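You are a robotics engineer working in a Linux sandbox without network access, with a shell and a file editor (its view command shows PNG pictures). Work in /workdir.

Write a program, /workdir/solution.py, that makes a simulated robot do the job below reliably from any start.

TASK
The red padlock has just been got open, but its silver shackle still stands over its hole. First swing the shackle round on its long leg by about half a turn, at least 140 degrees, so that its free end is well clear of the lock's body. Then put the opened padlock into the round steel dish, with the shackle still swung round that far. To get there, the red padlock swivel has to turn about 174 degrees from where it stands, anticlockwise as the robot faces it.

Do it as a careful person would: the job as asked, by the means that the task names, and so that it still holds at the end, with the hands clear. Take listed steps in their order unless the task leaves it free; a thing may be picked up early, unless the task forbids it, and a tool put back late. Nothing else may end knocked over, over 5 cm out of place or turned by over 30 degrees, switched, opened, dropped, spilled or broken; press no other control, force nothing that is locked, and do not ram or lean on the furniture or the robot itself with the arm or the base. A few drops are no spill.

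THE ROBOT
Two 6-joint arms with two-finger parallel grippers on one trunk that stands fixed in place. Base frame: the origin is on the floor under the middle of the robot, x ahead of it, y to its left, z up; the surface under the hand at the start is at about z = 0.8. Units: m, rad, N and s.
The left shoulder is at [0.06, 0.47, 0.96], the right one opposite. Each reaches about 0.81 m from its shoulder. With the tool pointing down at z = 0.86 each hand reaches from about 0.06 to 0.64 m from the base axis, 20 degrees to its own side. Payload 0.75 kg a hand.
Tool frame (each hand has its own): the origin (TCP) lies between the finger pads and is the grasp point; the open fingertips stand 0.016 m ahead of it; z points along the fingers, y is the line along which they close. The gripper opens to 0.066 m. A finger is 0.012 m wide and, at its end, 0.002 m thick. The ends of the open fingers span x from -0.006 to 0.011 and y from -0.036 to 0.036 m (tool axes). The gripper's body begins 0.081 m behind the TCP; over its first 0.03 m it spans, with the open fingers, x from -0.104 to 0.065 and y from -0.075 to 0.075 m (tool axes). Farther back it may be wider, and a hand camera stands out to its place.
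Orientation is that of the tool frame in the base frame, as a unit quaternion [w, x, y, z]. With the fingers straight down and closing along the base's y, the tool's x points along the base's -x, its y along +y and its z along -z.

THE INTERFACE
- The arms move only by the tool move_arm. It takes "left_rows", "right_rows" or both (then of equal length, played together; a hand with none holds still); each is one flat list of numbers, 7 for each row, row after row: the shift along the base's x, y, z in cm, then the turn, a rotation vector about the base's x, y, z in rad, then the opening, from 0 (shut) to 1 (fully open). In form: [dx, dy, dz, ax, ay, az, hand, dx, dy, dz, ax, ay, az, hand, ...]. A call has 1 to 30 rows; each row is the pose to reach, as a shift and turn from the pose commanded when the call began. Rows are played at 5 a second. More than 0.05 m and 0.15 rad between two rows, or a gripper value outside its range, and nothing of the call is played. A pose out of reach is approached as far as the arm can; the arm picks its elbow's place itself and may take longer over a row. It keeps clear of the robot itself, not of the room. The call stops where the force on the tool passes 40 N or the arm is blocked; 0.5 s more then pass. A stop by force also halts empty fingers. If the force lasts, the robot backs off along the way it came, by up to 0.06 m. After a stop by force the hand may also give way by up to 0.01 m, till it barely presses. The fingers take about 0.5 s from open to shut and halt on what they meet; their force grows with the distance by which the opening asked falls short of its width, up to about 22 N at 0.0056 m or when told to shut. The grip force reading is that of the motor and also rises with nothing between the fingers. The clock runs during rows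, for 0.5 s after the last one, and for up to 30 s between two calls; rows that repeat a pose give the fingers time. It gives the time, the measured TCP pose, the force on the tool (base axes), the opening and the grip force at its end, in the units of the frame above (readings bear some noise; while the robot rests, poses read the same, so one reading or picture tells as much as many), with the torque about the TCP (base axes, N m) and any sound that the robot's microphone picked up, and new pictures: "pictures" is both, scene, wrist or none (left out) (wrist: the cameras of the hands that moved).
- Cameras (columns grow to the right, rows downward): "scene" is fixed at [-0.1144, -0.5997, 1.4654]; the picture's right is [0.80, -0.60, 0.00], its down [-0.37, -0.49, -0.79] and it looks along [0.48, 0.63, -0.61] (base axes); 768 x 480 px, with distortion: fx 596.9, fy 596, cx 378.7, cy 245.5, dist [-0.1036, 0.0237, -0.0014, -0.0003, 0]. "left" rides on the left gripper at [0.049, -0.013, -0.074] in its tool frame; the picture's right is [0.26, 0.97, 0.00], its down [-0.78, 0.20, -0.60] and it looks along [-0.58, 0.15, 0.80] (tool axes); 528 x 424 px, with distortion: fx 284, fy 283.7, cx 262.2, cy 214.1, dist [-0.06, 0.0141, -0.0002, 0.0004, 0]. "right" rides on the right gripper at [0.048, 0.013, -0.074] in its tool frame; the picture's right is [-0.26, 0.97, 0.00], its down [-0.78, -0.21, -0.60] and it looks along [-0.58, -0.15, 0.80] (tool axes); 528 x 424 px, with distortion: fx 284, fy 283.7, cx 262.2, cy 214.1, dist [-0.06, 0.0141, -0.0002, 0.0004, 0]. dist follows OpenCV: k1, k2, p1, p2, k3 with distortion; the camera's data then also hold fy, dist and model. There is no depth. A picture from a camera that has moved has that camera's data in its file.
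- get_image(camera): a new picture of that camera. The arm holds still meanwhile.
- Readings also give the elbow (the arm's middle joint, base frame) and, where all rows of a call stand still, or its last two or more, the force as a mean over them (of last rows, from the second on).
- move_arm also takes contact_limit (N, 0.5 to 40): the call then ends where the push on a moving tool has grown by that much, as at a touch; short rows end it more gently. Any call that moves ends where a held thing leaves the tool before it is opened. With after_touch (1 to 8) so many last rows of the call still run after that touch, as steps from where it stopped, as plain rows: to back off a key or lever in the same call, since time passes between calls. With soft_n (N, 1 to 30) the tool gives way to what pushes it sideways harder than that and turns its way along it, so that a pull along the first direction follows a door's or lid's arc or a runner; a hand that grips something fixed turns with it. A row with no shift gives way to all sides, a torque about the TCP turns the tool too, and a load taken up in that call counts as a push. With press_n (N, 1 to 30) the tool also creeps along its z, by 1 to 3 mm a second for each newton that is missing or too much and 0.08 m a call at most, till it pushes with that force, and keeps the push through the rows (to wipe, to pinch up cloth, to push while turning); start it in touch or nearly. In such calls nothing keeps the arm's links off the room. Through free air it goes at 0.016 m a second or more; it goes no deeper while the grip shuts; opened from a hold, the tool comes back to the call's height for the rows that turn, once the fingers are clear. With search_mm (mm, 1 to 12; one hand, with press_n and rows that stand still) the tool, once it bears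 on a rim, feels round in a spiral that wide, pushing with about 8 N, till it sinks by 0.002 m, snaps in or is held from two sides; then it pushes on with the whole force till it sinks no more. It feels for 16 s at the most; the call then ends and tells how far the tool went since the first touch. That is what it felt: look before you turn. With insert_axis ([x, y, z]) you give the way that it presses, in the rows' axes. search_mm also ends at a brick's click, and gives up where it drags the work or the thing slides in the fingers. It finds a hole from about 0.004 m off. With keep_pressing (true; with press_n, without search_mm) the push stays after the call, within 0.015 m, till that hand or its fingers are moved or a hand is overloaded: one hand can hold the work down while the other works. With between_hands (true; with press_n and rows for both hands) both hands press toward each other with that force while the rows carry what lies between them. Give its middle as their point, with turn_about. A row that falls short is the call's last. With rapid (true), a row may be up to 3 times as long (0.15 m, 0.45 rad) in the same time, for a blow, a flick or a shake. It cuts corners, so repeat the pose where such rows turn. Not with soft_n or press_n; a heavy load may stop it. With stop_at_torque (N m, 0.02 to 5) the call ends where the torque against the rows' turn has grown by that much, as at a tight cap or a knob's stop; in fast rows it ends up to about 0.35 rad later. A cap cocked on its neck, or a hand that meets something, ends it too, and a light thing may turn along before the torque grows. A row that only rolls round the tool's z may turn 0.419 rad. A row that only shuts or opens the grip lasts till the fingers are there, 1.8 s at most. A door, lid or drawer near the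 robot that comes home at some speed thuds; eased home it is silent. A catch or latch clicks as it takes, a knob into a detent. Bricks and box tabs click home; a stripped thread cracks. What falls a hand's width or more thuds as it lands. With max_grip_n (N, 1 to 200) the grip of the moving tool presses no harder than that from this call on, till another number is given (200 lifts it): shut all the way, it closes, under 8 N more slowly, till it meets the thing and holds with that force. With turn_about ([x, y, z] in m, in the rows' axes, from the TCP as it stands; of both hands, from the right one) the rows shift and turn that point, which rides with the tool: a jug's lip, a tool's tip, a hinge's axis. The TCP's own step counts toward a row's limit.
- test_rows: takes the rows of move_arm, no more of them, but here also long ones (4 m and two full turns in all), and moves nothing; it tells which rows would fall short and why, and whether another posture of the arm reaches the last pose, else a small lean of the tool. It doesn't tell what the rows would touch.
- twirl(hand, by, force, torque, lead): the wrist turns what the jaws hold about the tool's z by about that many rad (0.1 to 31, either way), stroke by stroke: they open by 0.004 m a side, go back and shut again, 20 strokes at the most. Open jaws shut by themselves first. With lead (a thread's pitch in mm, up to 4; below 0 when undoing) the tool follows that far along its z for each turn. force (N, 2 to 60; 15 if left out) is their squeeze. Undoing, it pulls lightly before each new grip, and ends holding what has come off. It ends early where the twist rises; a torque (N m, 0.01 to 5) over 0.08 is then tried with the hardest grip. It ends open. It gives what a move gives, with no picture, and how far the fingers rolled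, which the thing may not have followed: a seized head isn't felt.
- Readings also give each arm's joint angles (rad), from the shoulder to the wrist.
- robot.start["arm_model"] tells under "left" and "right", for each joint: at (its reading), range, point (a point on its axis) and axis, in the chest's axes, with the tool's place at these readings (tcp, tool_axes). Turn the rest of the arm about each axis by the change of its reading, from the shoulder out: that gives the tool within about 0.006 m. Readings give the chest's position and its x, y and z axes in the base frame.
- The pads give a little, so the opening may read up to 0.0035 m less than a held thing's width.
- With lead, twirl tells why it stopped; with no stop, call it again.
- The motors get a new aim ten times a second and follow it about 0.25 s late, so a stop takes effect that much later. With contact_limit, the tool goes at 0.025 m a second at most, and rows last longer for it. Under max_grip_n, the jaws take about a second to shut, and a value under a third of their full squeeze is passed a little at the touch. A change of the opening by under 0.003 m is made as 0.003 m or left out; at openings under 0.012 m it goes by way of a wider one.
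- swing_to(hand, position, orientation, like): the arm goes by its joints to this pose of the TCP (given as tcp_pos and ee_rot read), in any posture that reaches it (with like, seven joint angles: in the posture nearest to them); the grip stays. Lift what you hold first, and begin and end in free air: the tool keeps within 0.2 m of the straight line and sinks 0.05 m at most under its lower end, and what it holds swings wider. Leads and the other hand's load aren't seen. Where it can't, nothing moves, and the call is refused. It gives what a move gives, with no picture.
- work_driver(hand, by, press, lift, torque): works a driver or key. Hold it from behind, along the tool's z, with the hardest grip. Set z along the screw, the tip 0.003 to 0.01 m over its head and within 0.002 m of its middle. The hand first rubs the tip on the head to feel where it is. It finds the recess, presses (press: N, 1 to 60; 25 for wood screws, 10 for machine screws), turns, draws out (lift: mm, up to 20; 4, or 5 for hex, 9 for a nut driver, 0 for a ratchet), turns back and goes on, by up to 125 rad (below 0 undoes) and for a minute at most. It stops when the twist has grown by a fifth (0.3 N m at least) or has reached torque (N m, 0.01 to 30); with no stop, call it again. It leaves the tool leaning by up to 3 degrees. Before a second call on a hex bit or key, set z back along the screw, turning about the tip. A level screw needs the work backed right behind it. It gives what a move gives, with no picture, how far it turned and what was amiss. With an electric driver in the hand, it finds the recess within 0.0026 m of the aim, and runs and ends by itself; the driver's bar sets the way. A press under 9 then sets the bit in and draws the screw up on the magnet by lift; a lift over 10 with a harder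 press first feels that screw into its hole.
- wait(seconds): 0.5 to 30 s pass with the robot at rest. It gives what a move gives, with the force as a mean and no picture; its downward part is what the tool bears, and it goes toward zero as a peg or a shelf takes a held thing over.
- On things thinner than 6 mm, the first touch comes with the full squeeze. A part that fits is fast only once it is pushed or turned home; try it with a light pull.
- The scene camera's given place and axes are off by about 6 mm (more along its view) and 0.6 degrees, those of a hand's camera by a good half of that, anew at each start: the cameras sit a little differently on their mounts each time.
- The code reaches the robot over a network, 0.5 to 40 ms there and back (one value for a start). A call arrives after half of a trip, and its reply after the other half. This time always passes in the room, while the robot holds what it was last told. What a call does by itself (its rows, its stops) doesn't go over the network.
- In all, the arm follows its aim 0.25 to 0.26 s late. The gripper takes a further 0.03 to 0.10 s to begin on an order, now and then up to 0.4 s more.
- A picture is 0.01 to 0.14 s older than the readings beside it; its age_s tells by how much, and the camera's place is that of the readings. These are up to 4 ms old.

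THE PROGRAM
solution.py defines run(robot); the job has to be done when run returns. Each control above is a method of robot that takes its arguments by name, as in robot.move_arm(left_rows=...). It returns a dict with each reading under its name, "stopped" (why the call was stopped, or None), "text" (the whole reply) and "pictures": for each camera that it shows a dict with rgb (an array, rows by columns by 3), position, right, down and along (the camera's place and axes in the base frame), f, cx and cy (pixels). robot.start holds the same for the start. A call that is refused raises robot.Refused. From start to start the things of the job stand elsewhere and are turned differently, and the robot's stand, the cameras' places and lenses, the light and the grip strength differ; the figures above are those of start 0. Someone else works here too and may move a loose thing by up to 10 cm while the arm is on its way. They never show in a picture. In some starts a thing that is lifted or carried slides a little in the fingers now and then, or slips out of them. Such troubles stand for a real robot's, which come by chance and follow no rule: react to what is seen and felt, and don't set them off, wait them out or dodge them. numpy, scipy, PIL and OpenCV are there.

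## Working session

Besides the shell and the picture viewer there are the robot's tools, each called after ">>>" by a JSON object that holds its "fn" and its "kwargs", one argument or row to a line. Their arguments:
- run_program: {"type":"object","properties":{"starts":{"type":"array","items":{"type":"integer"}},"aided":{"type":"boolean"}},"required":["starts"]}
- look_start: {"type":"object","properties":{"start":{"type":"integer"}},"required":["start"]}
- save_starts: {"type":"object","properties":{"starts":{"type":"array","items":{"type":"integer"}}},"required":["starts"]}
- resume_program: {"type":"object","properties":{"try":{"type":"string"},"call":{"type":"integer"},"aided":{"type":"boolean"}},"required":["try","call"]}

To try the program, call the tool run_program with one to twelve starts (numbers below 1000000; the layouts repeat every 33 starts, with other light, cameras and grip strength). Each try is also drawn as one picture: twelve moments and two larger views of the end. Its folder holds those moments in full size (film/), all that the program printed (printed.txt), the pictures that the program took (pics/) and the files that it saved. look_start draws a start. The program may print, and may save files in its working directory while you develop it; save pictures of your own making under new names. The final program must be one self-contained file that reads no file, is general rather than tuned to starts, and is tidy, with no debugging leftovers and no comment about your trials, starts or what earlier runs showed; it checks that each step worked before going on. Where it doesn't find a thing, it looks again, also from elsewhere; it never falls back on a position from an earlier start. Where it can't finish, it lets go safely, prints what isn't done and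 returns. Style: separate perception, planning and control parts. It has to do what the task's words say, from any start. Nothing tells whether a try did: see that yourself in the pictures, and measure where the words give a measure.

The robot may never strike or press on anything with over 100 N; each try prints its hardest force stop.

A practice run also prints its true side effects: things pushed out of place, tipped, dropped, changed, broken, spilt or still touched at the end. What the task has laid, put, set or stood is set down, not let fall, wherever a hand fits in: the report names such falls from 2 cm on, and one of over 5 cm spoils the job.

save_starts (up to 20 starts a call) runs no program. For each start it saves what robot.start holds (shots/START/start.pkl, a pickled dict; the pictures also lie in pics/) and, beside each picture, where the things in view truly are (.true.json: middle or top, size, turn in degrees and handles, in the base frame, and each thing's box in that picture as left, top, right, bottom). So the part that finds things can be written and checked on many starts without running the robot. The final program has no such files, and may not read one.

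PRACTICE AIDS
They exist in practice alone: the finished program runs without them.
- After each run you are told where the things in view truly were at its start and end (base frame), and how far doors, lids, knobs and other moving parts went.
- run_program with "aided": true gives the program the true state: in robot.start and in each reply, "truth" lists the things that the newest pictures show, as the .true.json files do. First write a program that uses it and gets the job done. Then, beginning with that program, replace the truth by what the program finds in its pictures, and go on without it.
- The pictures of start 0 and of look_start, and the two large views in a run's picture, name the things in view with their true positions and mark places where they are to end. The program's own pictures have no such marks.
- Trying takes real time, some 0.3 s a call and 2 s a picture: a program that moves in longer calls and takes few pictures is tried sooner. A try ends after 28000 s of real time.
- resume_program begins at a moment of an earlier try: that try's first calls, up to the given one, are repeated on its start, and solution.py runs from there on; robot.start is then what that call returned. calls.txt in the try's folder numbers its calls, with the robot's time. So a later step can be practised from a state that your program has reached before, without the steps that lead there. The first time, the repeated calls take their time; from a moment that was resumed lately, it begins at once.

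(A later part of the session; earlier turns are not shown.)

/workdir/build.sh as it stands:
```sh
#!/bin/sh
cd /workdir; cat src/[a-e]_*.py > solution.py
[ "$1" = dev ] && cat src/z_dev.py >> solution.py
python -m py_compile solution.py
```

```bash
cd /workdir && cat runs/026_start70/trace.txt | cut -c1-220 | head -150
```

```text
141 let_go/regain_posture left n1 p[ 298.  348. 1068.] err[0.  0.  0.1][0. 0. 0.] F[-4.  0. -1.] gap 0.0 
   CALL ['run', 'finish', 'let_go', 'regain_posture'] None [] [ 0.428 -0.312  1.873  0.003  1.587  0.424] [ 0.4296 -0.3133  1.8641  0.0003  1.5916  0.4288]
143 let_go/regain_posture right n1 p[371. -43. 976.] err[0.2 0.  0.1][-0.   0.  -0.1] F[ 8.  9. -0.] gap 0.0 
   CALL ['run', 'finish', 'let_go', 'regain_posture'] None [] [ 0.435 -0.29   1.864  0.002  1.585  0.436] [ 0.4296 -0.3135  1.8642  0.0003  1.5916  0.4288]
   [0] find_dish: [ 0.3224 -0.2032  0.814 ] (2.1s)
   [1] red_places: [array([ 0.3975, -0.022 ,  0.8075])] (0.0s)
   [2] plan_look: cost 0.9 right None p[384.9 -34.6 926. ] x[-0.7  -0.7  -0.17] z[ 0.12  0.12 -0.98] (0.0s)
152 find_lock/travel right n13 p[384. -35. 921.] err[-0.7 -0.  -4.8][-0.5  0.3 -0.1] F[-12. -18.  -3.] gap 0.0636 
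   [2] find_lying_lock: p[416.6  25.7 788.1] x[-0.07  1.    0.01] z[0.96 0.07 0.25] phi 103 b 0.79 w 0.76 (0.5s)
   grasp cost inf None None None
   [3] plan_freeing: cost inf None None None (0.0s)
Looking again, as no hand can get at the lock.
   [3] find_dish: None (1.8s)
158 park/travel right n13 p[ 299. -360. 1068.] err[-0.7 -0.3 -2.5][-0.1  0.2  0.1] F[11.  6.  4.] gap 0.0636 
   [4] find_dish: [ 0.3224 -0.2038  0.814 ] (2.2s)
   [5] red_places: [array([ 0.398 , -0.0197,  0.8075])] (0.0s)
   [6] plan_look: cost 1.0 left None p[376.1  33.3 912.7] x[-0.33  0.8  -0.5 ] z[ 0.19 -0.46 -0.87] (0.1s)
165 find_lock/travel left n13 p[376.  34. 908.] err[ 0.   0.2 -4.6][0.5 0.6 0.1] F[-12.  14.   1.] gap 0.064 
   [6] find_lying_lock: p[403.1   6.8 816.6] x[-0.02  1.   -0.03] z[1.   0.03 0.05] phi 104 b 0.41 w 0.98 (0.6s)
   grasp cost inf None None None
   [7] plan_freeing: cost 1.2 left None p[25.1  1.6 23.2] x[-0.68  0.68 -0.26] z[ 0.18 -0.18 -0.97] (0.1s)
168 free/travel left n7 p[411.  25. 929.] err[-1.1  0.4  1.9][ 0.  -0.2 -0. ] F[-14.  21.  -4.] gap 0.064 
   [7] follow_lying_lock: p[398.2   0.1 811.4] x[-0.01  1.    0.01] z[0.98 0.01 0.21] phi 125 b 0.71 w 0.66 (0.2s)
170 advance/free left n3 p[416.  10. 884.] err[ 2.2 -0.4  1.2][-0.3 -0.2  0. ] F[-14.  17.   1.] gap 0.064 
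   [8] follow_lying_lock: p[403.4   3.3 814.8] x[-0.03  1.   -0.01] z[0.97 0.03 0.26] phi 130 b 0.59 w 0.59 (0.2s)
173 free/settle left n4 p[425.   8. 857.] err[ 0.6 -1.  -0.6][-0.3 -0.4  0.1] F[-14.  18.   1.] gap 0.0 
175 advance/free left n3 p[428.   4. 838.] err[-0.3 -0.7 -0.1][-0.3  0.3 -0. ] F[-14.  16.   2.] gap 0.0 
177 advance/free left n6 p[382.   3. 834.] err[-0.9 -0.3 -4.2][0.2 0.4 0.1] F[ 16. -22.  -5.] gap 0.0 
181 let_go left n10 p[370.  14. 909.] err[-1.3 -0.2 -3.4][ 0.1  0.5 -0.3] F[ 2. -2. -8.] gap 0.0 
   [9] find_dish: [ 0.3246 -0.2094  0.814 ] (2.2s)
   [10] red_places: [array([ 0.369 , -0.0074,  0.8075])] (0.0s)
   [11] plan_look: cost 1.7 left None p[356.3   5.2 926. ] x[-0.7   0.7  -0.17] z[ 0.12 -0.12 -0.98] (0.1s)
187 find_lock/travel left n4 p[356.   5. 925.] err[-0.4 -0.6 -0.8][0.1 0.1 0.2] F[-13.  21.  -4.] gap 0.064 
   [11] find_lying_lock: p[356.6   8.5 804.5] x[-0.28  0.96  0.07] z[ 0.07 -0.05  1.  ] phi 114 b 0.79 w 0.85 (0.5s)
   grasp cost 4.0 left 0.064 p[-0.4  0.  10.2] x[ 0.97  0.   -0.26] z[-0.26  0.   -0.97]
190 pick/travel left n7 p[359.  26. 903.] err[ 2.2  0.5 -0.3][0.1 0.1 0.2] F[ 14. -20.   0.] gap 0.064 
   [12] follow_lying_lock: p[360.8   7.8 809.8] x[-0.26  0.97 -0.01] z[0.12 0.04 0.99] phi 108 b 0.67 w 0.75 (0.2s)
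191 advance/pick left n3 p[364.  22. 864.] err[-0.2  0.8  0.9][-0.  -0.  -0.2] F[ 3. -4.  6.] gap 0.064 
   [13] follow_lying_lock: p[367.1   7.4 811.2] x[-0.27  0.96  0.  ] z[0.1  0.03 0.99] phi 110 b 0.66 w 0.79 (0.2s)
193 advance/pick left n2 p[370.  13. 843.] err[ 1.  -0.5  0.7][-0.1 -0.1 -0.2] F[-12.  17.   2.] gap 0.064 
   [14] follow_lying_lock: p[368.9   8.1 810.6] x[-0.28  0.96  0.  ] z[0.1  0.03 0.99] phi 111 b 0.67 w 0.86 (0.2s)
194 pick/settle left n1 p[369.  13. 837.] err[-1.4 -0.5 -2.7][ 0.3  0.1 -0.2] F[-3.  4.  4.] gap 0.064 
195 pick/settle left n1 p[369.  14. 839.] err[-1.7  0.3 -0.9][ 0.3  0.1 -0.2] F[ 14. -19.  -6.] gap 0.064 
196 advance/pick left n3 p[369.   8. 822.] err[-0.6 -0.3  3.2][-0.4 -0.5 -0. ] F[-11.  15.   6.] gap 0.064 
   [15] follow_lying_lock: p[372.2   7.5 809.7] x[-0.31  0.95  0.07] z[ 0.1  -0.04  0.99] phi 114 b 0.57 w 0.81 (0.2s)
199 pick/lift left n3 p[369.   7. 841.] err[ 0.1  1.4 -1.1][ 0.2 -0.1  0.2] F[ -2.   1. -12.] gap 0.0368 
   [16] find_held_lock: p[ 3.5  0.7 10.7] x[ 0.96  0.   -0.29] z[-0.29  0.01 -0.96] phi 114 b 0.41 w 0.89 (0.8s)
   [17] find_dish: [ 0.3226 -0.2024  0.814 ] (2.1s)
   [18] plan_station: cost 0.9 None None p[370.8   7.4 858.5] x[ 0.   -0.92  0.39] z[-0.01 -0.39 -0.92] (0.1s)
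213 swing/travel left n37 p[371.   9. 855.] err[ 0.6  1.7 -3.4][ 0.1  0.3 -0. ] F[ 16. -19.  -5.] gap 0.0368 
   [18] find_held_lock: p[4.1 0.3 9.8] x[ 0.96  0.01 -0.29] z[-0.29  0.01 -0.96] phi 114 b 0.74 w 0.84 (0.8s)
219 face_lock/travel right n18 p[358. -99. 936.] err[ 1.3 -1.6  1.9][ 0.  -0.2  0.3] F[ -9. -10.   2.] gap 0.0 
220 swing/face_lock right n3 p[357. -65. 907.] err[-0.   1.4 -1.3][-0.1 -0.4 -0. ] F[-9. -9.  2.] gap 0.0 
   [19] find_end_face: p[365.9  -8.  836.1] x[-0.01 -0.77  0.64] z[0.   0.64 0.77] (0.5s)
222 swing/face_lock right n2 p[353. -73. 899.] err[1.4 2.7 2.1][0.3 0.1 0.2] F[ 9. 10. -3.] gap 0.0 
   [20] find_end_face: p[358.9  -8.6 835.3] x[-0.01 -0.77  0.64] z[0.   0.64 0.77] (0.5s)
   [21] find_swing: 1.9547687622336491 (0.1s)
224 line_up/settle right n2 p[351. -79. 868.] err[-2.5 -0.5 -1.1][ 0.   0.  -0.1] F[2. 3. 5.] gap 0.0 
224 line_up/settle right n1 p[354. -79. 868.] err[ 0.9 -0.4 -1. ][-0.3  0.  -0.1] F[-11.  -8.   4.] gap 0.0 
226 line_up/settle right n5 p[355. -53. 846.] err[ 0.9 -0.2 -1.4][ 0.  -0.1  0.2] F[ -9. -10.   4.] gap 0.0 
   [22] find_fingertips [ 2.9  4.7 -0.7]
228 push/settle right n1 p[348. -52. 846.] err[-0.8 -0.  -2. ][-0.3  0.3  0.2] F[11.  8. -8.] gap 0.0 
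230 swing/push right n9 p[363. -45. 858.] err[ 0.9 -0.5 -0.1][ 0.1 -0.3 -0. ] F[-11.  -6.   4.] gap 0.0 
233 swing/push right n9 p[363. -33. 874.] err[0.2 0.6 2.3][ 0.2 -0.1  0.1] F[ 1. -1. -8.] gap 0.0 
235 swing/push right n9 p[349. -25. 880.] err[-1.6 -0.  -0.9][0.  0.  0.2] F[13. 10. -7.] gap 0.0 
238 swing/push right n8 p[334. -24. 882.] err[-1.   0.2 -0.1][ 0.1 -0.  -0.2] F[13. 11. -5.] gap 0.0 
240 swing/push right n8 p[324. -30. 878.] err[1.4 0.4 3. ][ 0.4 -0.1 -0.2] F[12. 11. -5.] gap 0.0 
242 swing/push right n7 p[325. -67. 909.] err[-0.6 -0.7 -1.9][-0.2  0.1 -0.2] F[ 8. 11. -6.] gap 0.0 
   [23] find_held_lock: p[4.2 0.3 9.7] x[ 0.96  0.01 -0.29] z[-0.29  0.01 -0.96] phi 175 b 0.76 w 0.97 (0.7s)
244 swing/face_lock right n2 p[356. -67. 914.] err[-0.   0.1 -0.1][-0.1  0.2  0. ] F[-12.  -7.   0.] gap 0.0 
   [24] find_end_face: p[366.2  -9.  841.8] x[-0.   -0.77  0.64] z[-0.    0.64  0.77] (0.5s)
246 swing/face_lock right n2 p[353. -77. 902.] err[ 0.4 -0.1  0.3][-0.1  0.1 -0. ] F[2. 2. 6.] gap 0.0 
   [25] find_end_face: p[359.2  -9.6 841. ] x[-0.   -0.77  0.64] z[-0.    0.64  0.77] (0.5s)
   [26] find_swing: -3.141592653589793 (0.1s)
252 park/travel right n19 p[ 300. -360. 1071.] err[0.1 0.3 1.2][ 0.1 -0.3 -0.1] F[ 0.  0. -9.] gap 0.0 
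   [27] find_dish: [ 0.3224 -0.2038  0.814 ] (2.5s)
   [28] plan_placing: cost inf None None None (0.0s)
   [28] plan_relay: cost 0.4 None None p[326.2  -0.3 818. ] x[-0.96 -0.01 -0.29] z[ 0.29  0.01 -0.96] (0.4s)
258 lay_aside/travel left n15 p[324.  -0. 845.] err[-1.9 -0.1  1.6][-0.5  0.1  0.4] F[ 2. -4.  5.] gap 0.0368 
259 lay_down/settle left n1 p[326.  -2. 844.] err[ 0.3 -1.4 -0.9][-0.1 -0.   0. ] F[-11.  22.   1.] gap 0.0368 
260 lay_aside/lay_down left n2 p[326.   0. 828.] err[-0.3  0.4 -1.8][0.2 0.1 0.4] F[ 1. -3.  5.] gap 0.0368 
262 lay_aside/lay_down left n2 p[327.  -1. 817.] err[ 0.4 -0.4  1.9][ 0.1 -0.   0.3] F[-3.  4.  8.] gap 0.0368 
266 lay_aside/lay_down left n8 p[310.  -1. 880.] err[ 1.2 -0.6  4.9][-0.4 -0.3  0.1] F[  0.   3. -10.] gap 0.05 
   [28] follow_lying_lock: p[317.9  -1.3 803. ] x[-0.99  0.04  0.12] z[0.12 0.05 0.99] phi 172 b 0.74 w 1.01 (0.1s)
   grasp cost 0.1 right 0.064 p[-0.4  0.  10.2] x[ 0.97  0.   -0.26] z[-0.26  0.   -0.97]
269 park/travel left n14 p[ 300.  359. 1072.] err[ 0.5 -1.2  2.2][ 0.2 -0.3 -0.3] F[  1.  -2. -10.] gap 0.05 
274 pick/travel right n14 p[306.   4. 902.] err[-0.4 -0.4 -0.3][-0.2  0.1 -0.2] F[ -9. -22.  -3.] gap 0.0636 
   [29] follow_lying_lock: p[324.   -4.8 807.1] x[-1.    0.02 -0.03] z[-0.02  0.02  1.  ] phi 174 b 0.74 w 0.95 (0.2s)
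276 advance/pick right n4 p[310.  -3. 860.] err[-1.   0.7 -0.9][-0.3  0.2  0.3] F[ 9. 20. -4.] gap 0.0636 
   [30] follow_lying_lock: p[320.1  -4.7 808.3] x[-1.    0.02 -0.05] z[-0.04  0.07  1.  ] phi 169 b 0.50 w 0.87 (0.1s)
277 advance/pick right n2 p[313.  -3. 839.] err[-0.4 -0.6 -0.3][ 0.2 -0.1 -0.3] F[ -7. -19.   1.] gap 0.0636 
   [31] follow_lying_lock: p[318.1  -5.  808.8] x[-1.    0.03 -0.05] z[-0.05  0.03  1.  ] phi 172 b 0.49 w 0.85 (0.2s)
279 pick/settle right n2 p[312.  -4. 839.] err[-0.1 -0.1  1.1][ 0.1 -0.2 -0.1] F[ 9. 20. -4.] gap 0.0636 
280 advance/pick right n3 p[317.  -5. 820.] err[-0.9  0.   2.6][ 0.2 -0.1  0. ] F[-2.  2.  9.] gap 0.0632 
   [32] follow_lying_lock: p[318.5  -5.5 807.9] x[-1.    0.02  0.  ] z[0.   0.02 1.  ] phi 176 b 0.71 w 0.93 (0.1s)
283 pick/lift right n3 p[318.  -5. 839.] err[ 0.3 -1.1 -0.4][ 0.   0.1 -0. ] F[ 2.  4. -9.] gap 0.0372 
   [33] find_held_lock: p[ 2.  -0.2 11.7] x[ 0.95 -0.02 -0.31] z[-0.31 -0.01 -0.95] phi 173 b 0.70 w 0.91 (0.7s)
   [34] find_dish: [ 0.322 -0.203  0.814] (1.9s)
   [35] plan_placing: cost 0.0 None None p[ 318.7 -192.4  833.2] x[ 0.95 -0.01 -0.31] z[-0.31  0.02 -0.95] (0.0s)
298 lay_in_dish/travel right n52 p[ 319. -195.  874.] err[ 0.5 -2.3 -3.7][-0.3  0.3 -0.1] F[-0.  1.  4.] gap 0.0372 
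   [35] find_held_lock: p[ 2.8 -0.2 12.7] x[ 0.95  0.   -0.31] z[-0.3  -0.09 -0.95] phi -175 b 0.61 w 0.80 (0.6s)
      fit_dish [ 0.32  -0.192  0.808] support 0.65
   [36] find_dish: [ 0.3204 -0.1916  0.814 ] (0.8s)
301 lay_down/settle right n3 p[ 317. -183.  871.] err[ 0.5 -0.9 -2.4][-0.2 -0.  -0.4] F[13. 11. -4.] gap 0.0372 
302 lay_in_dish/lay_down right n4 p[ 319. -182.  847.] err[ 2.2 -0.1  0.6][-0.2 -0.1 -0.4] F[3. 2. 5.] gap 0.0372 
304 lay_in_dish/lay_down right n2 p[ 317. -182.  831.] err[-0.2 -0.5  0. ][0.1 0.1 0. ] F[3. 2. 4.] gap 0.0372 
307 lay_in_dish/lay_down right n8 p[ 336. -185.  894.] err[0.7 2.2 2.4][0.3 0.2 0.4] F[-1.  1. -8.] gap 0.05 
   [37] follow_lying_lock: p[ 321.4 -182.8  816.4] x[ 1.   -0.03  0.05] z[-0.05 -0.01  1.  ] phi 171 b 0.66 w 0.57 (0.1s)
318 park/travel right n24 p[ 300. -360. 1069.] err[ 0.3 -0.5 -1.1][ 0.  -0.2 -0. ] F[ 0.  1. -9.] gap 0.05 
   [38] find_dish: [ 0.3224 -0.2032  0.814 ] (1.6s)
Done: the opened padlock lies in the dish.
```

View /workdir/runs/026_start70/film.png

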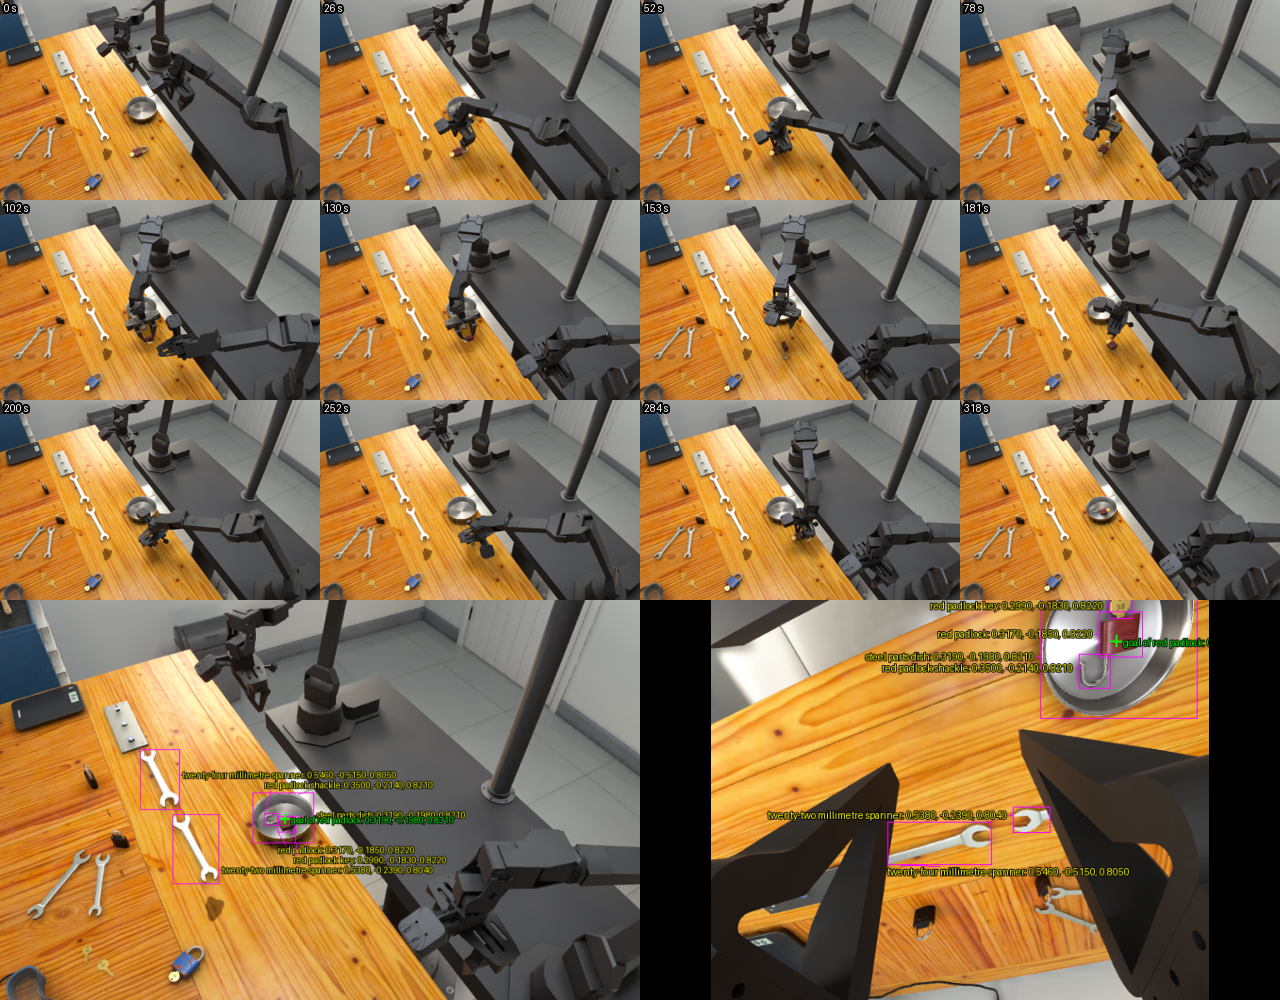

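```bash
cd /workdir && cat src/zz_drop.py && ./build.sh dev && cat src/zz_drop.py >> solution.py
```

```text
# ---- harness: let go of the lock near the rim once ----
_lid = Job.lay_in_dish
def _drop(s, hand):
    plan = plan_placing(hand.arm, hand.held, s.dish)
    if getattr(s, 'dropped', False) or plan is NO_PLAN: return _lid(s, hand)
    s.dropped = True
    rng = np.random.default_rng(int(s.robot.start['pictures']['scene']['rgb'].sum()))
    r = rng.uniform(0.06, 0.11); out = (hand.pose.p - s.dish) * [1, 1, 0]; out /= np.linalg.norm(out)
    hand.travel(plan.pose.raised(DISH_DEPTH + 0.02).shifted(r * out), s.dish)
    hand.set_gap(WIDE_GAP)
    raise Setback(f'the harness let go at r {r:.3f}')
Job.lay_in_dish = _drop
```

>>> {"fn": "run_program", "kwargs": {
  "starts": [37,64,40,57]
}}

```text
start 37: the program ran to its end; ended at 392 s after 239 calls; force stops 0; side effects: none; picture: runs/027_start37/film.png
truly, at the start (base frame, m): red padlock middle [0.439, 0.0, 0.808], turned -90.0 degrees; steel parts dish middle [0.319, -0.198, 0.821], turned 113.0 degrees; red padlock shackle middle [0.404, 0.001, 0.807], slid to 0.008 (shut 0.0, open 0.008); red padlock key middle [0.457, 0.0, 0.808], turned -90.0 degrees; twenty-two millimetre spanner middle [0.538, -0.239, 0.804], turned -88.0 degrees; blue padlock shackle middle [0.632, 0.029, 0.809], slid to 0.0001 (shut 0.0, open 0.009)
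truly, at the end (base frame, m): red padlock middle [0.328, -0.209, 0.822], turned -73.0 degrees; steel parts dish middle [0.32, -0.199, 0.821], turned 113.0 degrees; red padlock shackle middle [0.287, -0.195, 0.824], slid to 0.008 (shut 0.0, open 0.008); red padlock key middle [0.346, -0.203, 0.822], turned -73.0 degrees; twenty-two millimetre spanner middle [0.538, -0.239, 0.804], turned -88.0 degrees; twenty-four millimetre spanner middle [0.546, -0.515, 0.805], turned 91.0 degrees
truly, parts that move: red padlock shackle slides from 0 (shut) to 8 (open) mm: 8 at the start, 8 to 8 on the way, 8 at the end; blue padlock shackle slides from 0 (shut) to 9 (open) mm: 0.1 at the start, 0.1 to 0.1 on the way, 0.1 at the end; vice jaw slides from 0 (shut) to 80 (open) mm: -0 at the start, -0 to -0 on the way, -0 at the end; vice screw bar turns from 0 (shut) to 200 (open) degrees: -0 at the start, -0 to -0 on the way, -0 at the end; small padlock shackle slides from 0 (shut) to 8 (open) mm: 0.1 at the start, 0.1 to 0.1 on the way, 0.1 at the end; red padlock cylinder turns from 0 (shut) to 75 (open) degrees: -0 at the start, -0 to -0 on the way, -0 at the end
Looking again, as the harness let go at r 0.065.
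Looking again, as the lock is not where it was.
Looking again, as the lock is not where it was.
Looking again, as the lock is not where it was.
Looking again, as the lock is not where it was.
Looking again, as the lock is not where it was.
Looking again, as the lock is not where it was.
Done: the opened padlock lies in the dish.

start 64: the program ran to its end; ended at 255 s after 153 calls; force stops 0; side effects: none; picture: runs/027_start64/film.png
truly, at the start (base frame, m): red padlock middle [0.439, 0.0, 0.808], turned -91.0 degrees; steel parts dish middle [0.382, -0.144, 0.821], turned -111.0 degrees; red padlock shackle middle [0.404, 0.001, 0.807], slid to 0.008 (shut 0.0, open 0.008); red padlock key middle [0.457, 0.0, 0.808], turned -91.0 degrees; twenty-two millimetre spanner middle [0.538, -0.239, 0.804], turned -88.0 degrees; blue padlock shackle middle [0.632, 0.029, 0.809], slid to 0.0001 (shut 0.0, open 0.009); blue padlock middle [0.662, 0.042, 0.809], turned -65.0 degrees; blue padlock key middle [0.681, 0.05, 0.809], turned -65.0 degrees; vice jaw middle [0.62, 0.42, 0.87], slid to -0.0 (shut 0.0, open 0.08)
truly, at the end (base frame, m): red padlock middle [0.387, -0.145, 0.822], turned -40.0 degrees; steel parts dish middle [0.38, -0.143, 0.821], turned -111.0 degrees; red padlock shackle middle [0.345, -0.156, 0.822], slid to 0.008 (shut 0.0, open 0.008); red padlock key middle [0.399, -0.132, 0.822], turned -41.0 degrees; twenty-two millimetre spanner middle [0.538, -0.239, 0.804], turned -88.0 degrees; twenty-four millimetre spanner middle [0.546, -0.515, 0.805], turned 91.0 degrees
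truly, parts that move: red padlock shackle slides from 0 (shut) to 8 (open) mm: 8 at the start, 8 to 8 on the way, 8 at the end; blue padlock shackle slides from 0 (shut) to 9 (open) mm: 0.1 at the start, 0.1 to 0.1 on the way, 0.1 at the end; vice jaw slides from 0 (shut) to 80 (open) mm: -0 at the start, -0 to -0 on the way, -0 at the end; small padlock shackle slides from 0 (shut) to 8 (open) mm: 0.1 at the start, 0.1 to 0.1 on the way, 0.1 at the end; red padlock cylinder turns from 0 (shut) to 75 (open) degrees: -0 at the start, -0 to -0 on the way, -0 at the end; vice screw bar turns from 0 (shut) to 200 (open) degrees: -0 at the start, -0 to -0 on the way, -0 at the end
Looking again, as the harness let go at r 0.065.
Looking again, as the lock is not where it was.
Done: the opened padlock lies in the dish.

start 40: the program ran to its end; ended at 334 s after 205 calls; force stops 0; side effects: none; picture: runs/027_start40/film.png
truly, at the start (base frame, m): red padlock middle [0.439, 0.0, 0.808], turned -90.0 degrees; steel parts dish middle [0.363, -0.195, 0.821], turned 53.0 degrees; red padlock shackle middle [0.404, 0.001, 0.807], slid to 0.008 (shut 0.0, open 0.008); red padlock key middle [0.457, 0.0, 0.808], turned -90.0 degrees; blue padlock shackle middle [0.632, 0.029, 0.809], slid to 0.0001 (shut 0.0, open 0.009); blue padlock middle [0.662, 0.042, 0.809], turned -65.0 degrees; twenty-two millimetre spanner middle [0.538, -0.239, 0.804], turned -88.0 degrees; blue padlock key middle [0.681, 0.05, 0.809], turned -65.0 degrees
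truly, at the end (base frame, m): red padlock middle [0.375, -0.203, 0.822], turned -48.0 degrees; steel parts dish middle [0.364, -0.194, 0.821], turned 54.0 degrees; red padlock shackle middle [0.332, -0.208, 0.822], slid to 0.008 (shut 0.0, open 0.008); red padlock key middle [0.388, -0.191, 0.822], turned -46.0 degrees; twenty-two millimetre spanner middle [0.538, -0.239, 0.804], turned -88.0 degrees; vice jaw middle [0.62, 0.42, 0.87], slid to -0.0 (shut 0.0, open 0.08); twenty-four millimetre spanner middle [0.546, -0.515, 0.805], turned 91.0 degrees; vice screw bar middle [0.62, 0.495, 0.846], turned to -0.0 degrees (shut 0.0, open 200.0)
truly, parts that move: red padlock shackle slides from 0 (shut) to 8 (open) mm: 8 at the start, 8 to 8 on the way, 8 at the end; blue padlock shackle slides from 0 (shut) to 9 (open) mm: 0.1 at the start, 0.1 to 0.1 on the way, 0.1 at the end; vice jaw slides from 0 (shut) to 80 (open) mm: -0 at the start, -0 to -0 on the way, -0 at the end; vice screw bar turns from 0 (shut) to 200 (open) degrees: -0 at the start, -0 to -0 on the way, -0 at the end; small padlock shackle slides from 0 (shut) to 8 (open) mm: 0.1 at the start, 0.1 to 0.1 on the way, 0.1 at the end; red padlock cylinder turns from 0 (shut) to 75 (open) degrees: -0 at the start, -0 to -0 on the way, -0 at the end
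Looking again, as the lock slipped out of the fingers.
Looking again, as the harness let go at r 0.065.
Looking again, as the lock is not where it was.
Done: the opened padlock lies in the dish.

start 57: the program ran to its end; ended at 480 s after 306 calls; force stops 0; side effects: red padlock was let fall 4 cm into its place; picture: runs/027_start57/film.png
truly, at the start (base frame, m): red padlock middle [0.439, 0.0, 0.808], turned -90.0 degrees; steel parts dish middle [0.356, -0.354, 0.821], turned -141.0 degrees; red padlock shackle middle [0.404, 0.001, 0.807], slid to 0.008 (shut 0.0, open 0.008); red padlock key middle [0.457, 0.0, 0.808], turned -90.0 degrees; twenty-two millimetre spanner middle [0.538, -0.239, 0.804], turned -88.0 degrees; blue padlock shackle middle [0.632, 0.029, 0.809], slid to 0.0001 (shut 0.0, open 0.009)
truly, at the end (base frame, m): red padlock middle [0.371, -0.318, 0.822], turned 82.0 degrees; steel parts dish middle [0.356, -0.354, 0.821], turned -141.0 degrees; red padlock key middle [0.352, -0.316, 0.822], turned 83.0 degrees; red padlock shackle middle [0.402, -0.348, 0.823], slid to 0.008 (shut 0.0, open 0.008); twenty-two millimetre spanner middle [0.538, -0.239, 0.804], turned -88.0 degrees; vice jaw middle [0.62, 0.42, 0.87], slid to -0.0 (shut 0.0, open 0.08); twenty-four millimetre spanner middle [0.546, -0.515, 0.805], turned 91.0 degrees; vice screw bar middle [0.62, 0.495, 0.846], turned to -0.0 degrees (shut 0.0, open 200.0)
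truly, parts that move: red padlock shackle slides from 0 (shut) to 8 (open) mm: 8 at the start, 8 to 8 on the way, 8 at the end; blue padlock shackle slides from 0 (shut) to 9 (open) mm: 0.1 at the start, 0.1 to 0.1 on the way, 0.1 at the end; vice jaw slides from 0 (shut) to 80 (open) mm: -0 at the start, -0 to -0 on the way, -0 at the end; vice screw bar turns from 0 (shut) to 200 (open) degrees: -0 at the start, -0 to -0 on the way, -0 at the end; small padlock shackle slides from 0 (shut) to 8 (open) mm: 0.1 at the start, 0.1 to 0.1 on the way, 0.1 at the end; red padlock cylinder turns from 0 (shut) to 75 (open) degrees: -0 at the start, -0 to -0 on the way, -0 at the end; big padlock shackle slides from 0 (shut) to 11 (open) mm: 0.1 at the start, 0.1 to 0.1 on the way, 0.1 at the end
Looking again, as the lock slipped out of the fingers.
Looking again, as the lock slipped out of the fingers.
Looking again, as the harness let go at r 0.066.
Not done: swinging the shackle round, laying the lock in the dish, checking the result.
```

```bash
cd /workdir && grep -n "harness" runs/027_start57/trace.txt; awk '/harness/{f=1} f' runs/027_start57/trace.txt | cut -c1-200 | grep -v "find_dish\|red_places\|fit_dish" | head -90
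```

```text
104:Looking again, as the harness let go at r 0.066.
Looking again, as the harness let go at r 0.066.
169 let_go right n10 p[ 371. -289.  962.] err[-3.9 -3.3 -0.4][-0.4  0.5 -1.1] F[ 0.  1. -8.] gap 0.064 
   [38] plan_look: cost 0.2 right None p[ 375.1 -313.9  926. ] x[ 0.91 -0.38 -0.17] z[-0.16  0.07 -0.98] (0.0s)
171 find_lock/travel right n4 p[ 376. -314.  924.] err[ 1.1 -0.6 -1.7][-0.3 -0.1  0.6] F[14.  7. -1.] gap 0.064 
   [38] find_lying_lock: p[ 360.8 -316.6  823.5] x[ 0.99 -0.13 -0.09] z[ 0.09 -0.02  1.  ] phi 154 b 0.53 w 0.36 (0.4s)
   grasp cost inf None None None
   [40] plan_freeing: cost 0.0 right None p[ 1.1 -6.7 19.5] x[-0.92 -0.38  0.  ] z[ 0.  0. -1.] (0.1s)
177 free/travel right n20 p[ 361. -323.  932.] err[-0.9  0.4 -1.2][-0.5  1.3  0.1] F[15.  6. -1.] gap 0.064 
   [40] follow_lying_lock: p[ 359.4 -317.9  823. ] x[ 0.99 -0.14 -0.02] z[0.02 0.02 1.  ] phi 152 b 0.60 w 0.73 (0.1s)
178 advance/free right n3 p[ 360. -326.  892.] err[-0.3 -1.2 -0.1][-0.   0.2 -0.2] F[1. 2. 7.] gap 0.064 
   [41] follow_lying_lock: p[ 361.9 -317.5  821.2] x[ 0.99 -0.13 -0.02] z[0.03 0.02 1.  ] phi 152 b 0.63 w 0.34 (0.1s)
182 free/settle right n4 p[ 364. -324.  862.] err[ 0.9 -0.2  1.2][-0.   0.2  0.1] F[2. 1. 7.] gap 0.0 
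183 advance/free right n3 p[ 365. -325.  845.] err[ 1.9 -0.6  4.2][-0.1 -0.6 -0.4] F[-0. -2. 19.] gap 0.0 
185 advance/free right n5 p[ 353. -362.  839.] err[-1.5  1.  -1.8][-0.   0.  -0.4] F[12.  6. -6.] gap 0.0 
189 let_go right n10 p[ 354. -363.  920.] err[ 1.2 -0.6  0.9][ 0.3  0.2 -0. ] F[  1.  -0. -11.] gap 0.0 
   [44] plan_look: cost 0.2 right None p[ 343.1 -311.9  926. ] x[-0.91 -0.38 -0.17] z[ 0.16  0.07 -0.98] (0.0s)
194 find_lock/travel right n4 p[ 342. -314.  924.] err[-0.7 -1.7 -1.6][ 0.2 -0.   0.1] F[13.  6. -0.] gap 0.0644 
   [44] find_lying_lock: p[ 362.6 -318.9  818.6] x[ 0.99 -0.14 -0.  ] z[ 0. -0.  1.] phi 153 b 0.59 w 0.37 (0.4s)
   grasp cost inf None None None
   [46] plan_freeing: cost 0.0 right None p[ 1.  -6.7 19.5] x[-0.92 -0.38  0.  ] z[ 0.  0. -1.] (0.1s)
196 free/travel right n4 p[ 363. -324.  929.] err[-0.6  1.3  0.6][ 0.1  0.1 -0.2] F[-12.  -5.  -3.] gap 0.0644 
   [46] follow_lying_lock: p[ 359.4 -318.2  823.7] x[ 0.99 -0.13  0.  ] z[0.   0.03 1.  ] phi 153 b 0.61 w 0.70 (0.1s)
198 advance/free right n2 p[ 359. -323.  896.] err[-1.4  2.   2.4][ 0.1 -0.3  0.6] F[ 3. -0.  6.] gap 0.0644 
   [47] follow_lying_lock: p[ 362.4 -317.5  821. ] x[ 0.99 -0.13 -0.02] z[0.02 0.02 1.  ] phi 154 b 0.59 w 0.37 (0.1s)
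202 free/settle right n5 p[ 365. -324.  859.] err[ 1.4 -0.1 -1.2][-0.1  0.1 -0.7] F[2. 0. 7.] gap 0.0 
203 advance/free right n3 p[ 365. -325.  845.] err[ 1.8 -0.4  4.4][ 0.2 -0.4 -0.2] F[ 4.  2. 22.] gap 0.0 
205 advance/free right n6 p[ 355. -363.  840.] err[ 0.2  0.2 -1. ][ 0.  -0.1 -0.2] F[13.  5. -5.] gap 0.0 
209 let_go right n10 p[ 354. -364.  919.] err[-0.3 -0.5 -0.6][ 0.  -0.1 -0.5] F[  1.  -1. -10.] gap 0.0 
   [50] plan_look: cost 1.9 right None p[ 351.7 -322.8  926. ] x[-0.38 -0.91 -0.17] z[ 0.07  0.16 -0.98] (0.0s)
216 find_lock/travel right n8 p[ 351. -322.  927.] err[-0.5  0.7  0.9][-0.1 -0.7  0.4] F[12.  5. -2.] gap 0.064 
   [50] find_lying_lock: p[ 361.  -316.9  819.7] x[ 0.99 -0.12 -0.01] z[ 0.01 -0.01  1.  ] phi 153 b 0.64 w 0.65 (0.4s)
   grasp cost inf None None None
   [52] plan_freeing: cost 0.0 right None p[ 1.1 -6.7 19.5] x[-0.92 -0.38  0.  ] z[ 0.  0. -1.] (0.1s)
219 free/travel right n9 p[ 363. -324.  929.] err[ 1.3 -1.  -0.1][-0.1  0.3  0.3] F[-12.  -8.  -2.] gap 0.064 
   [52] follow_lying_lock: p[ 360.8 -319.   821.1] x[ 0.99 -0.13  0.02] z[-0.02  0.01  1.  ] phi 154 b 0.63 w 0.66 (0.1s)
220 advance/free right n2 p[ 361. -325.  892.] err[-0.7  0.5  1.6][ 0.1  0.  -0. ] F[1. 2. 7.] gap 0.064 
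   [53] follow_lying_lock: p[ 362.7 -318.1  819.9] x[ 0.99 -0.13 -0.01] z[0.01 0.01 1.  ] phi 154 b 0.56 w 0.32 (0.1s)
224 free/settle right n5 p[ 365. -323.  861.] err[1.3 1.3 2. ][ 0.2  0.2 -0.2] F[2. 3. 7.] gap 0.0 
225 free/settle right n1 p[ 365. -326.  859.] err[ 1.4 -1.2 -0.2][-0.1  0.1 -0. ] F[3. 2. 6.] gap 0.0 
226 advance/free right n3 p[ 367. -325.  845.] err[ 3.1 -0.4  5.4][ 0.2 -0.7 -0.2] F[ 1. -1. 22.] gap 0.0 
228 advance/free right n5 p[ 356. -363.  837.] err[ 0.8  0.2 -2.2][-0.   0.2 -0.1] F[13.  6. -5.] gap 0.0 
232 let_go right n10 p[ 355. -364.  913.] err[-1.5 -1.1 -4.2][-0.2  0.3 -0. ] F[  1.  -1. -10.] gap 0.0 
   [56] plan_look: cost 1.9 right None p[ 348.  -292.8  926. ] x[-0.7   0.7  -0.17] z[ 0.12 -0.12 -0.98] (0.0s)
239 find_lock/travel right n14 p[ 348. -293.  926.] err[-0.5 -0.6  0.3][ 0.9  0.3 -0.4] F[-8. -6.  1.] gap 0.064 
   [56] find_lying_lock: p[ 364.1 -321.6  822.5] x[ 0.99 -0.13  0.01] z[-0.01 -0.02  1.  ] phi 143 b 0.74 w 0.62 (0.4s)
   grasp cost inf None None None
   [58] plan_freeing: cost 0.0 right None p[ 0.8 -6.6 19.5] x[-0.92 -0.38  0.  ] z[ 0.  0. -1.] (0.1s)
244 free/travel right n13 p[ 365. -328.  932.] err[ 0.4  0.6 -0.2][-0.9  0.3  0.2] F[-12.  -4.  -2.] gap 0.064 
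   [58] follow_lying_lock: p[ 363.3 -318.5  817.6] x[ 0.99 -0.12  0.06] z[-0.06  0.02  1.  ] phi 159 b 0.64 w 0.78 (0.1s)
245 advance/free right n3 p[ 365. -322.  888.] err[0.5 2.7 1. ][ 0.1 -0.3  0.5] F[ 2. -0.  6.] gap 0.064 
   [59] follow_lying_lock: p[ 364.4 -318.2  820.2] x[ 0.99 -0.12 -0.01] z[0.01 0.01 1.  ] phi 160 b 0.63 w 0.40 (0.1s)
248 free/settle right n4 p[ 364. -324.  860.] err[-1.1  1.2 -0.1][-0.1 -0.   0.3] F[2. 1. 6.] gap 0.0 
250 advance/free right n3 p[ 366. -325.  845.] err[ 1.2 -0.1  5. ][ 0.4 -0.3 -0.2] F[ 3.  2. 20.] gap 0.0 
251 advance/free right n5 p[ 356. -365.  839.] err[ 0.1 -3.6 -0.8][-0.9 -0.3  0.6] F[14.  6. -6.] gap 0.0 
256 let_go right n10 p[ 355. -366.  917.] err[-1.1 -1.6 -1.5][-0.   0.  -0.1] F[  2.   0. -10.] gap 0.0 
   [62] plan_look: cost 3.0 right None p[ 367.8 -290.7  926. ] x[ 0.38  0.91 -0.17] z[-0.07 -0.16 -0.98] (0.0s)
264 find_lock/travel right n21 p[ 371. -293.  928.] err[ 2.8 -2.4  2.2][ 0.8 -1.4 -0.6] F[-6. -5.  0.] gap 0.0636 
   [62] find_lying_lock: p[ 362.9 -321.8  821.7] x[ 0.99 -0.13 -0.03] z[-0.03 -0.   -1.  ] phi -71 b 0.71 w 0.38 (0.4s)
   grasp cost inf None None None
   [64] plan_freeing: cost 0.0 right None p[ 1.2 -6.7 19.5] x[-0.92 -0.38  0.  ] z[ 0.  0. -1.] (0.1s)
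270 free/travel right n21 p[ 362. -328.  929.] err[-1.9  1.  -2.6][-0.2  1.   0.2] F[14.  8. -0.] gap 0.0636 
   [64] follow_lying_lock: p[ 362.3 -318.7  821.2] x[ 0.99 -0.1   0.03] z[-0.03  0.01  1.  ] phi 161 b 0.61 w 0.68 (0.1s)
272 advance/free right n2 p[ 364. -326.  887.] err[ 0.3 -0.3 -3.6][-1.   0.4 -0.1] F[2. 0. 7.] gap 0.0636 
   [65] follow_lying_lock: p[ 365.2 -318.3  819.6] x[ 0.99 -0.12  0.01] z[-0.01  0.01  1.  ] phi 159 b 0.67 w 0.45 (0.1s)
275 free/settle right n4 p[ 368. -325.  860.] err[1.3 0.3 0.6][-0.2 -0.  -0.5] F[2. 1. 7.] gap 0.0 
276 advance/free right n3 p[ 369. -324.  845.] err[2.5 0.7 5.9][ 0.6 -0.5  0.1] F[ 3.  1. 23.] gap 0.0 
278 advance/free right n5 p[ 359. -359.  838.] err[-0.   0.4 -1.5][-0.  0. -0.] F[13.  6. -5.] gap 0.0 
282 let_go right n10 p[ 358. -361.  921.] err[-0.7 -1.2  3. ][-0.3  0.3  0.1] F[  1.   0. -10.] gap 0.0 
   [68] plan_look: cost 3.5 right None p[ 344.4 -315.4  926. ] x[-0.91 -0.38 -0.17] z[ 0.16  0.07 -0.98] (0.0s)
287 find_lock/travel right n4 p[ 342. -315.  923.] err[-2.3  0.3 -3.1][-0.1  0.6 -0. ] F[14.  7. -0.] gap 0.064 
   [68] find_lying_lock: p[ 366.  -319.9  817.8] x[ 0.99 -0.11  0.02] z[-0.02  0.02  1.  ] phi 160 b 0.66 w 0.45 (0.4s)
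   grasp cost inf None None None
   [70] plan_freeing: cost 0.0 right None p[ 0.4 -6.5 19.5] x[-0.92 -0.38  0.  ] z[ 0.  0. -1.] (0.1s)
290 free/travel right n4 p[ 368. -326.  930.] err[1.8 0.6 2.7][ 0.2 -0.3  0.3] F[-12.  -4.  -2.] gap 0.064 
   [70] follow_lying_lock: p[ 363.8 -319.5  821. ] x[ 0.99 -0.1   0.03] z[-0.03  0.    1.  ] phi 161 b 0.71 w 0.66 (0.1s)
291 advance/free right n2 p[ 363. -326.  891.] err[-1.   0.3  0.7][ 0.2 -0.4 -0.2] F[ 1. -0.  7.] gap 0.064 
   [71] follow_lying_lock: p[ 365.9 -319.   820.1] x[ 0.99 -0.1  -0.01] z[0.01 0.02 1.  ] phi 163 b 0.67 w 0.43 (0.1s)
294 free/settle right n4 p[ 368. -324.  860.] err[1.7 1.7 0.3][ 0.  -0.1 -0.2] F[0. 2. 7.] gap 0.0 
295 free/settle right n1 p[ 367. -326.  859.] err[ 0.7 -0.5 -0.9][-0.   0.   0.1] F[14.  8. -4.] gap 0.0 
297 advance/free right n3 p[ 368. -326.  845.] err[ 1.8 -0.3  5.1][ 0.2 -0.4  0.1] F[ 2. -0. 24.] gap 0.0 
299 advance/free right n6 p[ 355. -364.  840.] err[ 0.9 -0.1  0. ][0.2 0.  0.1] F[13.  6. -5.] gap 0.0 
303 let_go right n10 p[ 356. -364.  921.] err[ 0.5 -0.4  1.1][ 0.  -0.1 -0. ] F[  1.   0. -10.] gap 0.0 
   [74] plan_look: cost 3.7 right None p[ 369.7 -323.4  926. ] x[ 0.38 -0.91 -0.17] z[-0.07  0.16 -0.98] (0.0s)
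310 find_lock/travel right n14 p[ 369. -324.  926.] err[-0.8 -0.7 -0.2][-0.2 -1.2 -0.1] F[-12.  -4.  -1.] gap 0.064 
   [74] find_lying_lock: p[ 364.9 -316.1  822. ] x[ 0.99 -0.1  -0.03] z[ 0.03 -0.01  1.  ] phi 167 b 0.46 w 0.49 (0.5s)
   grasp cost inf None None None
   [76] plan_freeing: cost 0.0 right None p[ 0.6 -6.6 19.5] x[-0.92 -0.38  0.  ] z[ 0.  0. -1.] (0.1s)
315 free/travel right n15 p[ 366. -324.  934.] err[ 0.5 -1.1  3. ][-0.3  0.8  0.5] F[-1. -1. -7.] gap 0.064 
   [76] follow_lying_lock: p[ 364.3 -319.2  821.4] x[ 1.   -0.09  0.04] z[-0.04 -0.    1.  ] phi 167 b 0.71 w 0.71 (0.1s)
316 advance/free right n3 p[ 364. -327.  887.] err[-0.5 -1.3 -4. ][-0.1  0.7 -0.5] F[2. 2. 7.] gap 0.064 
```

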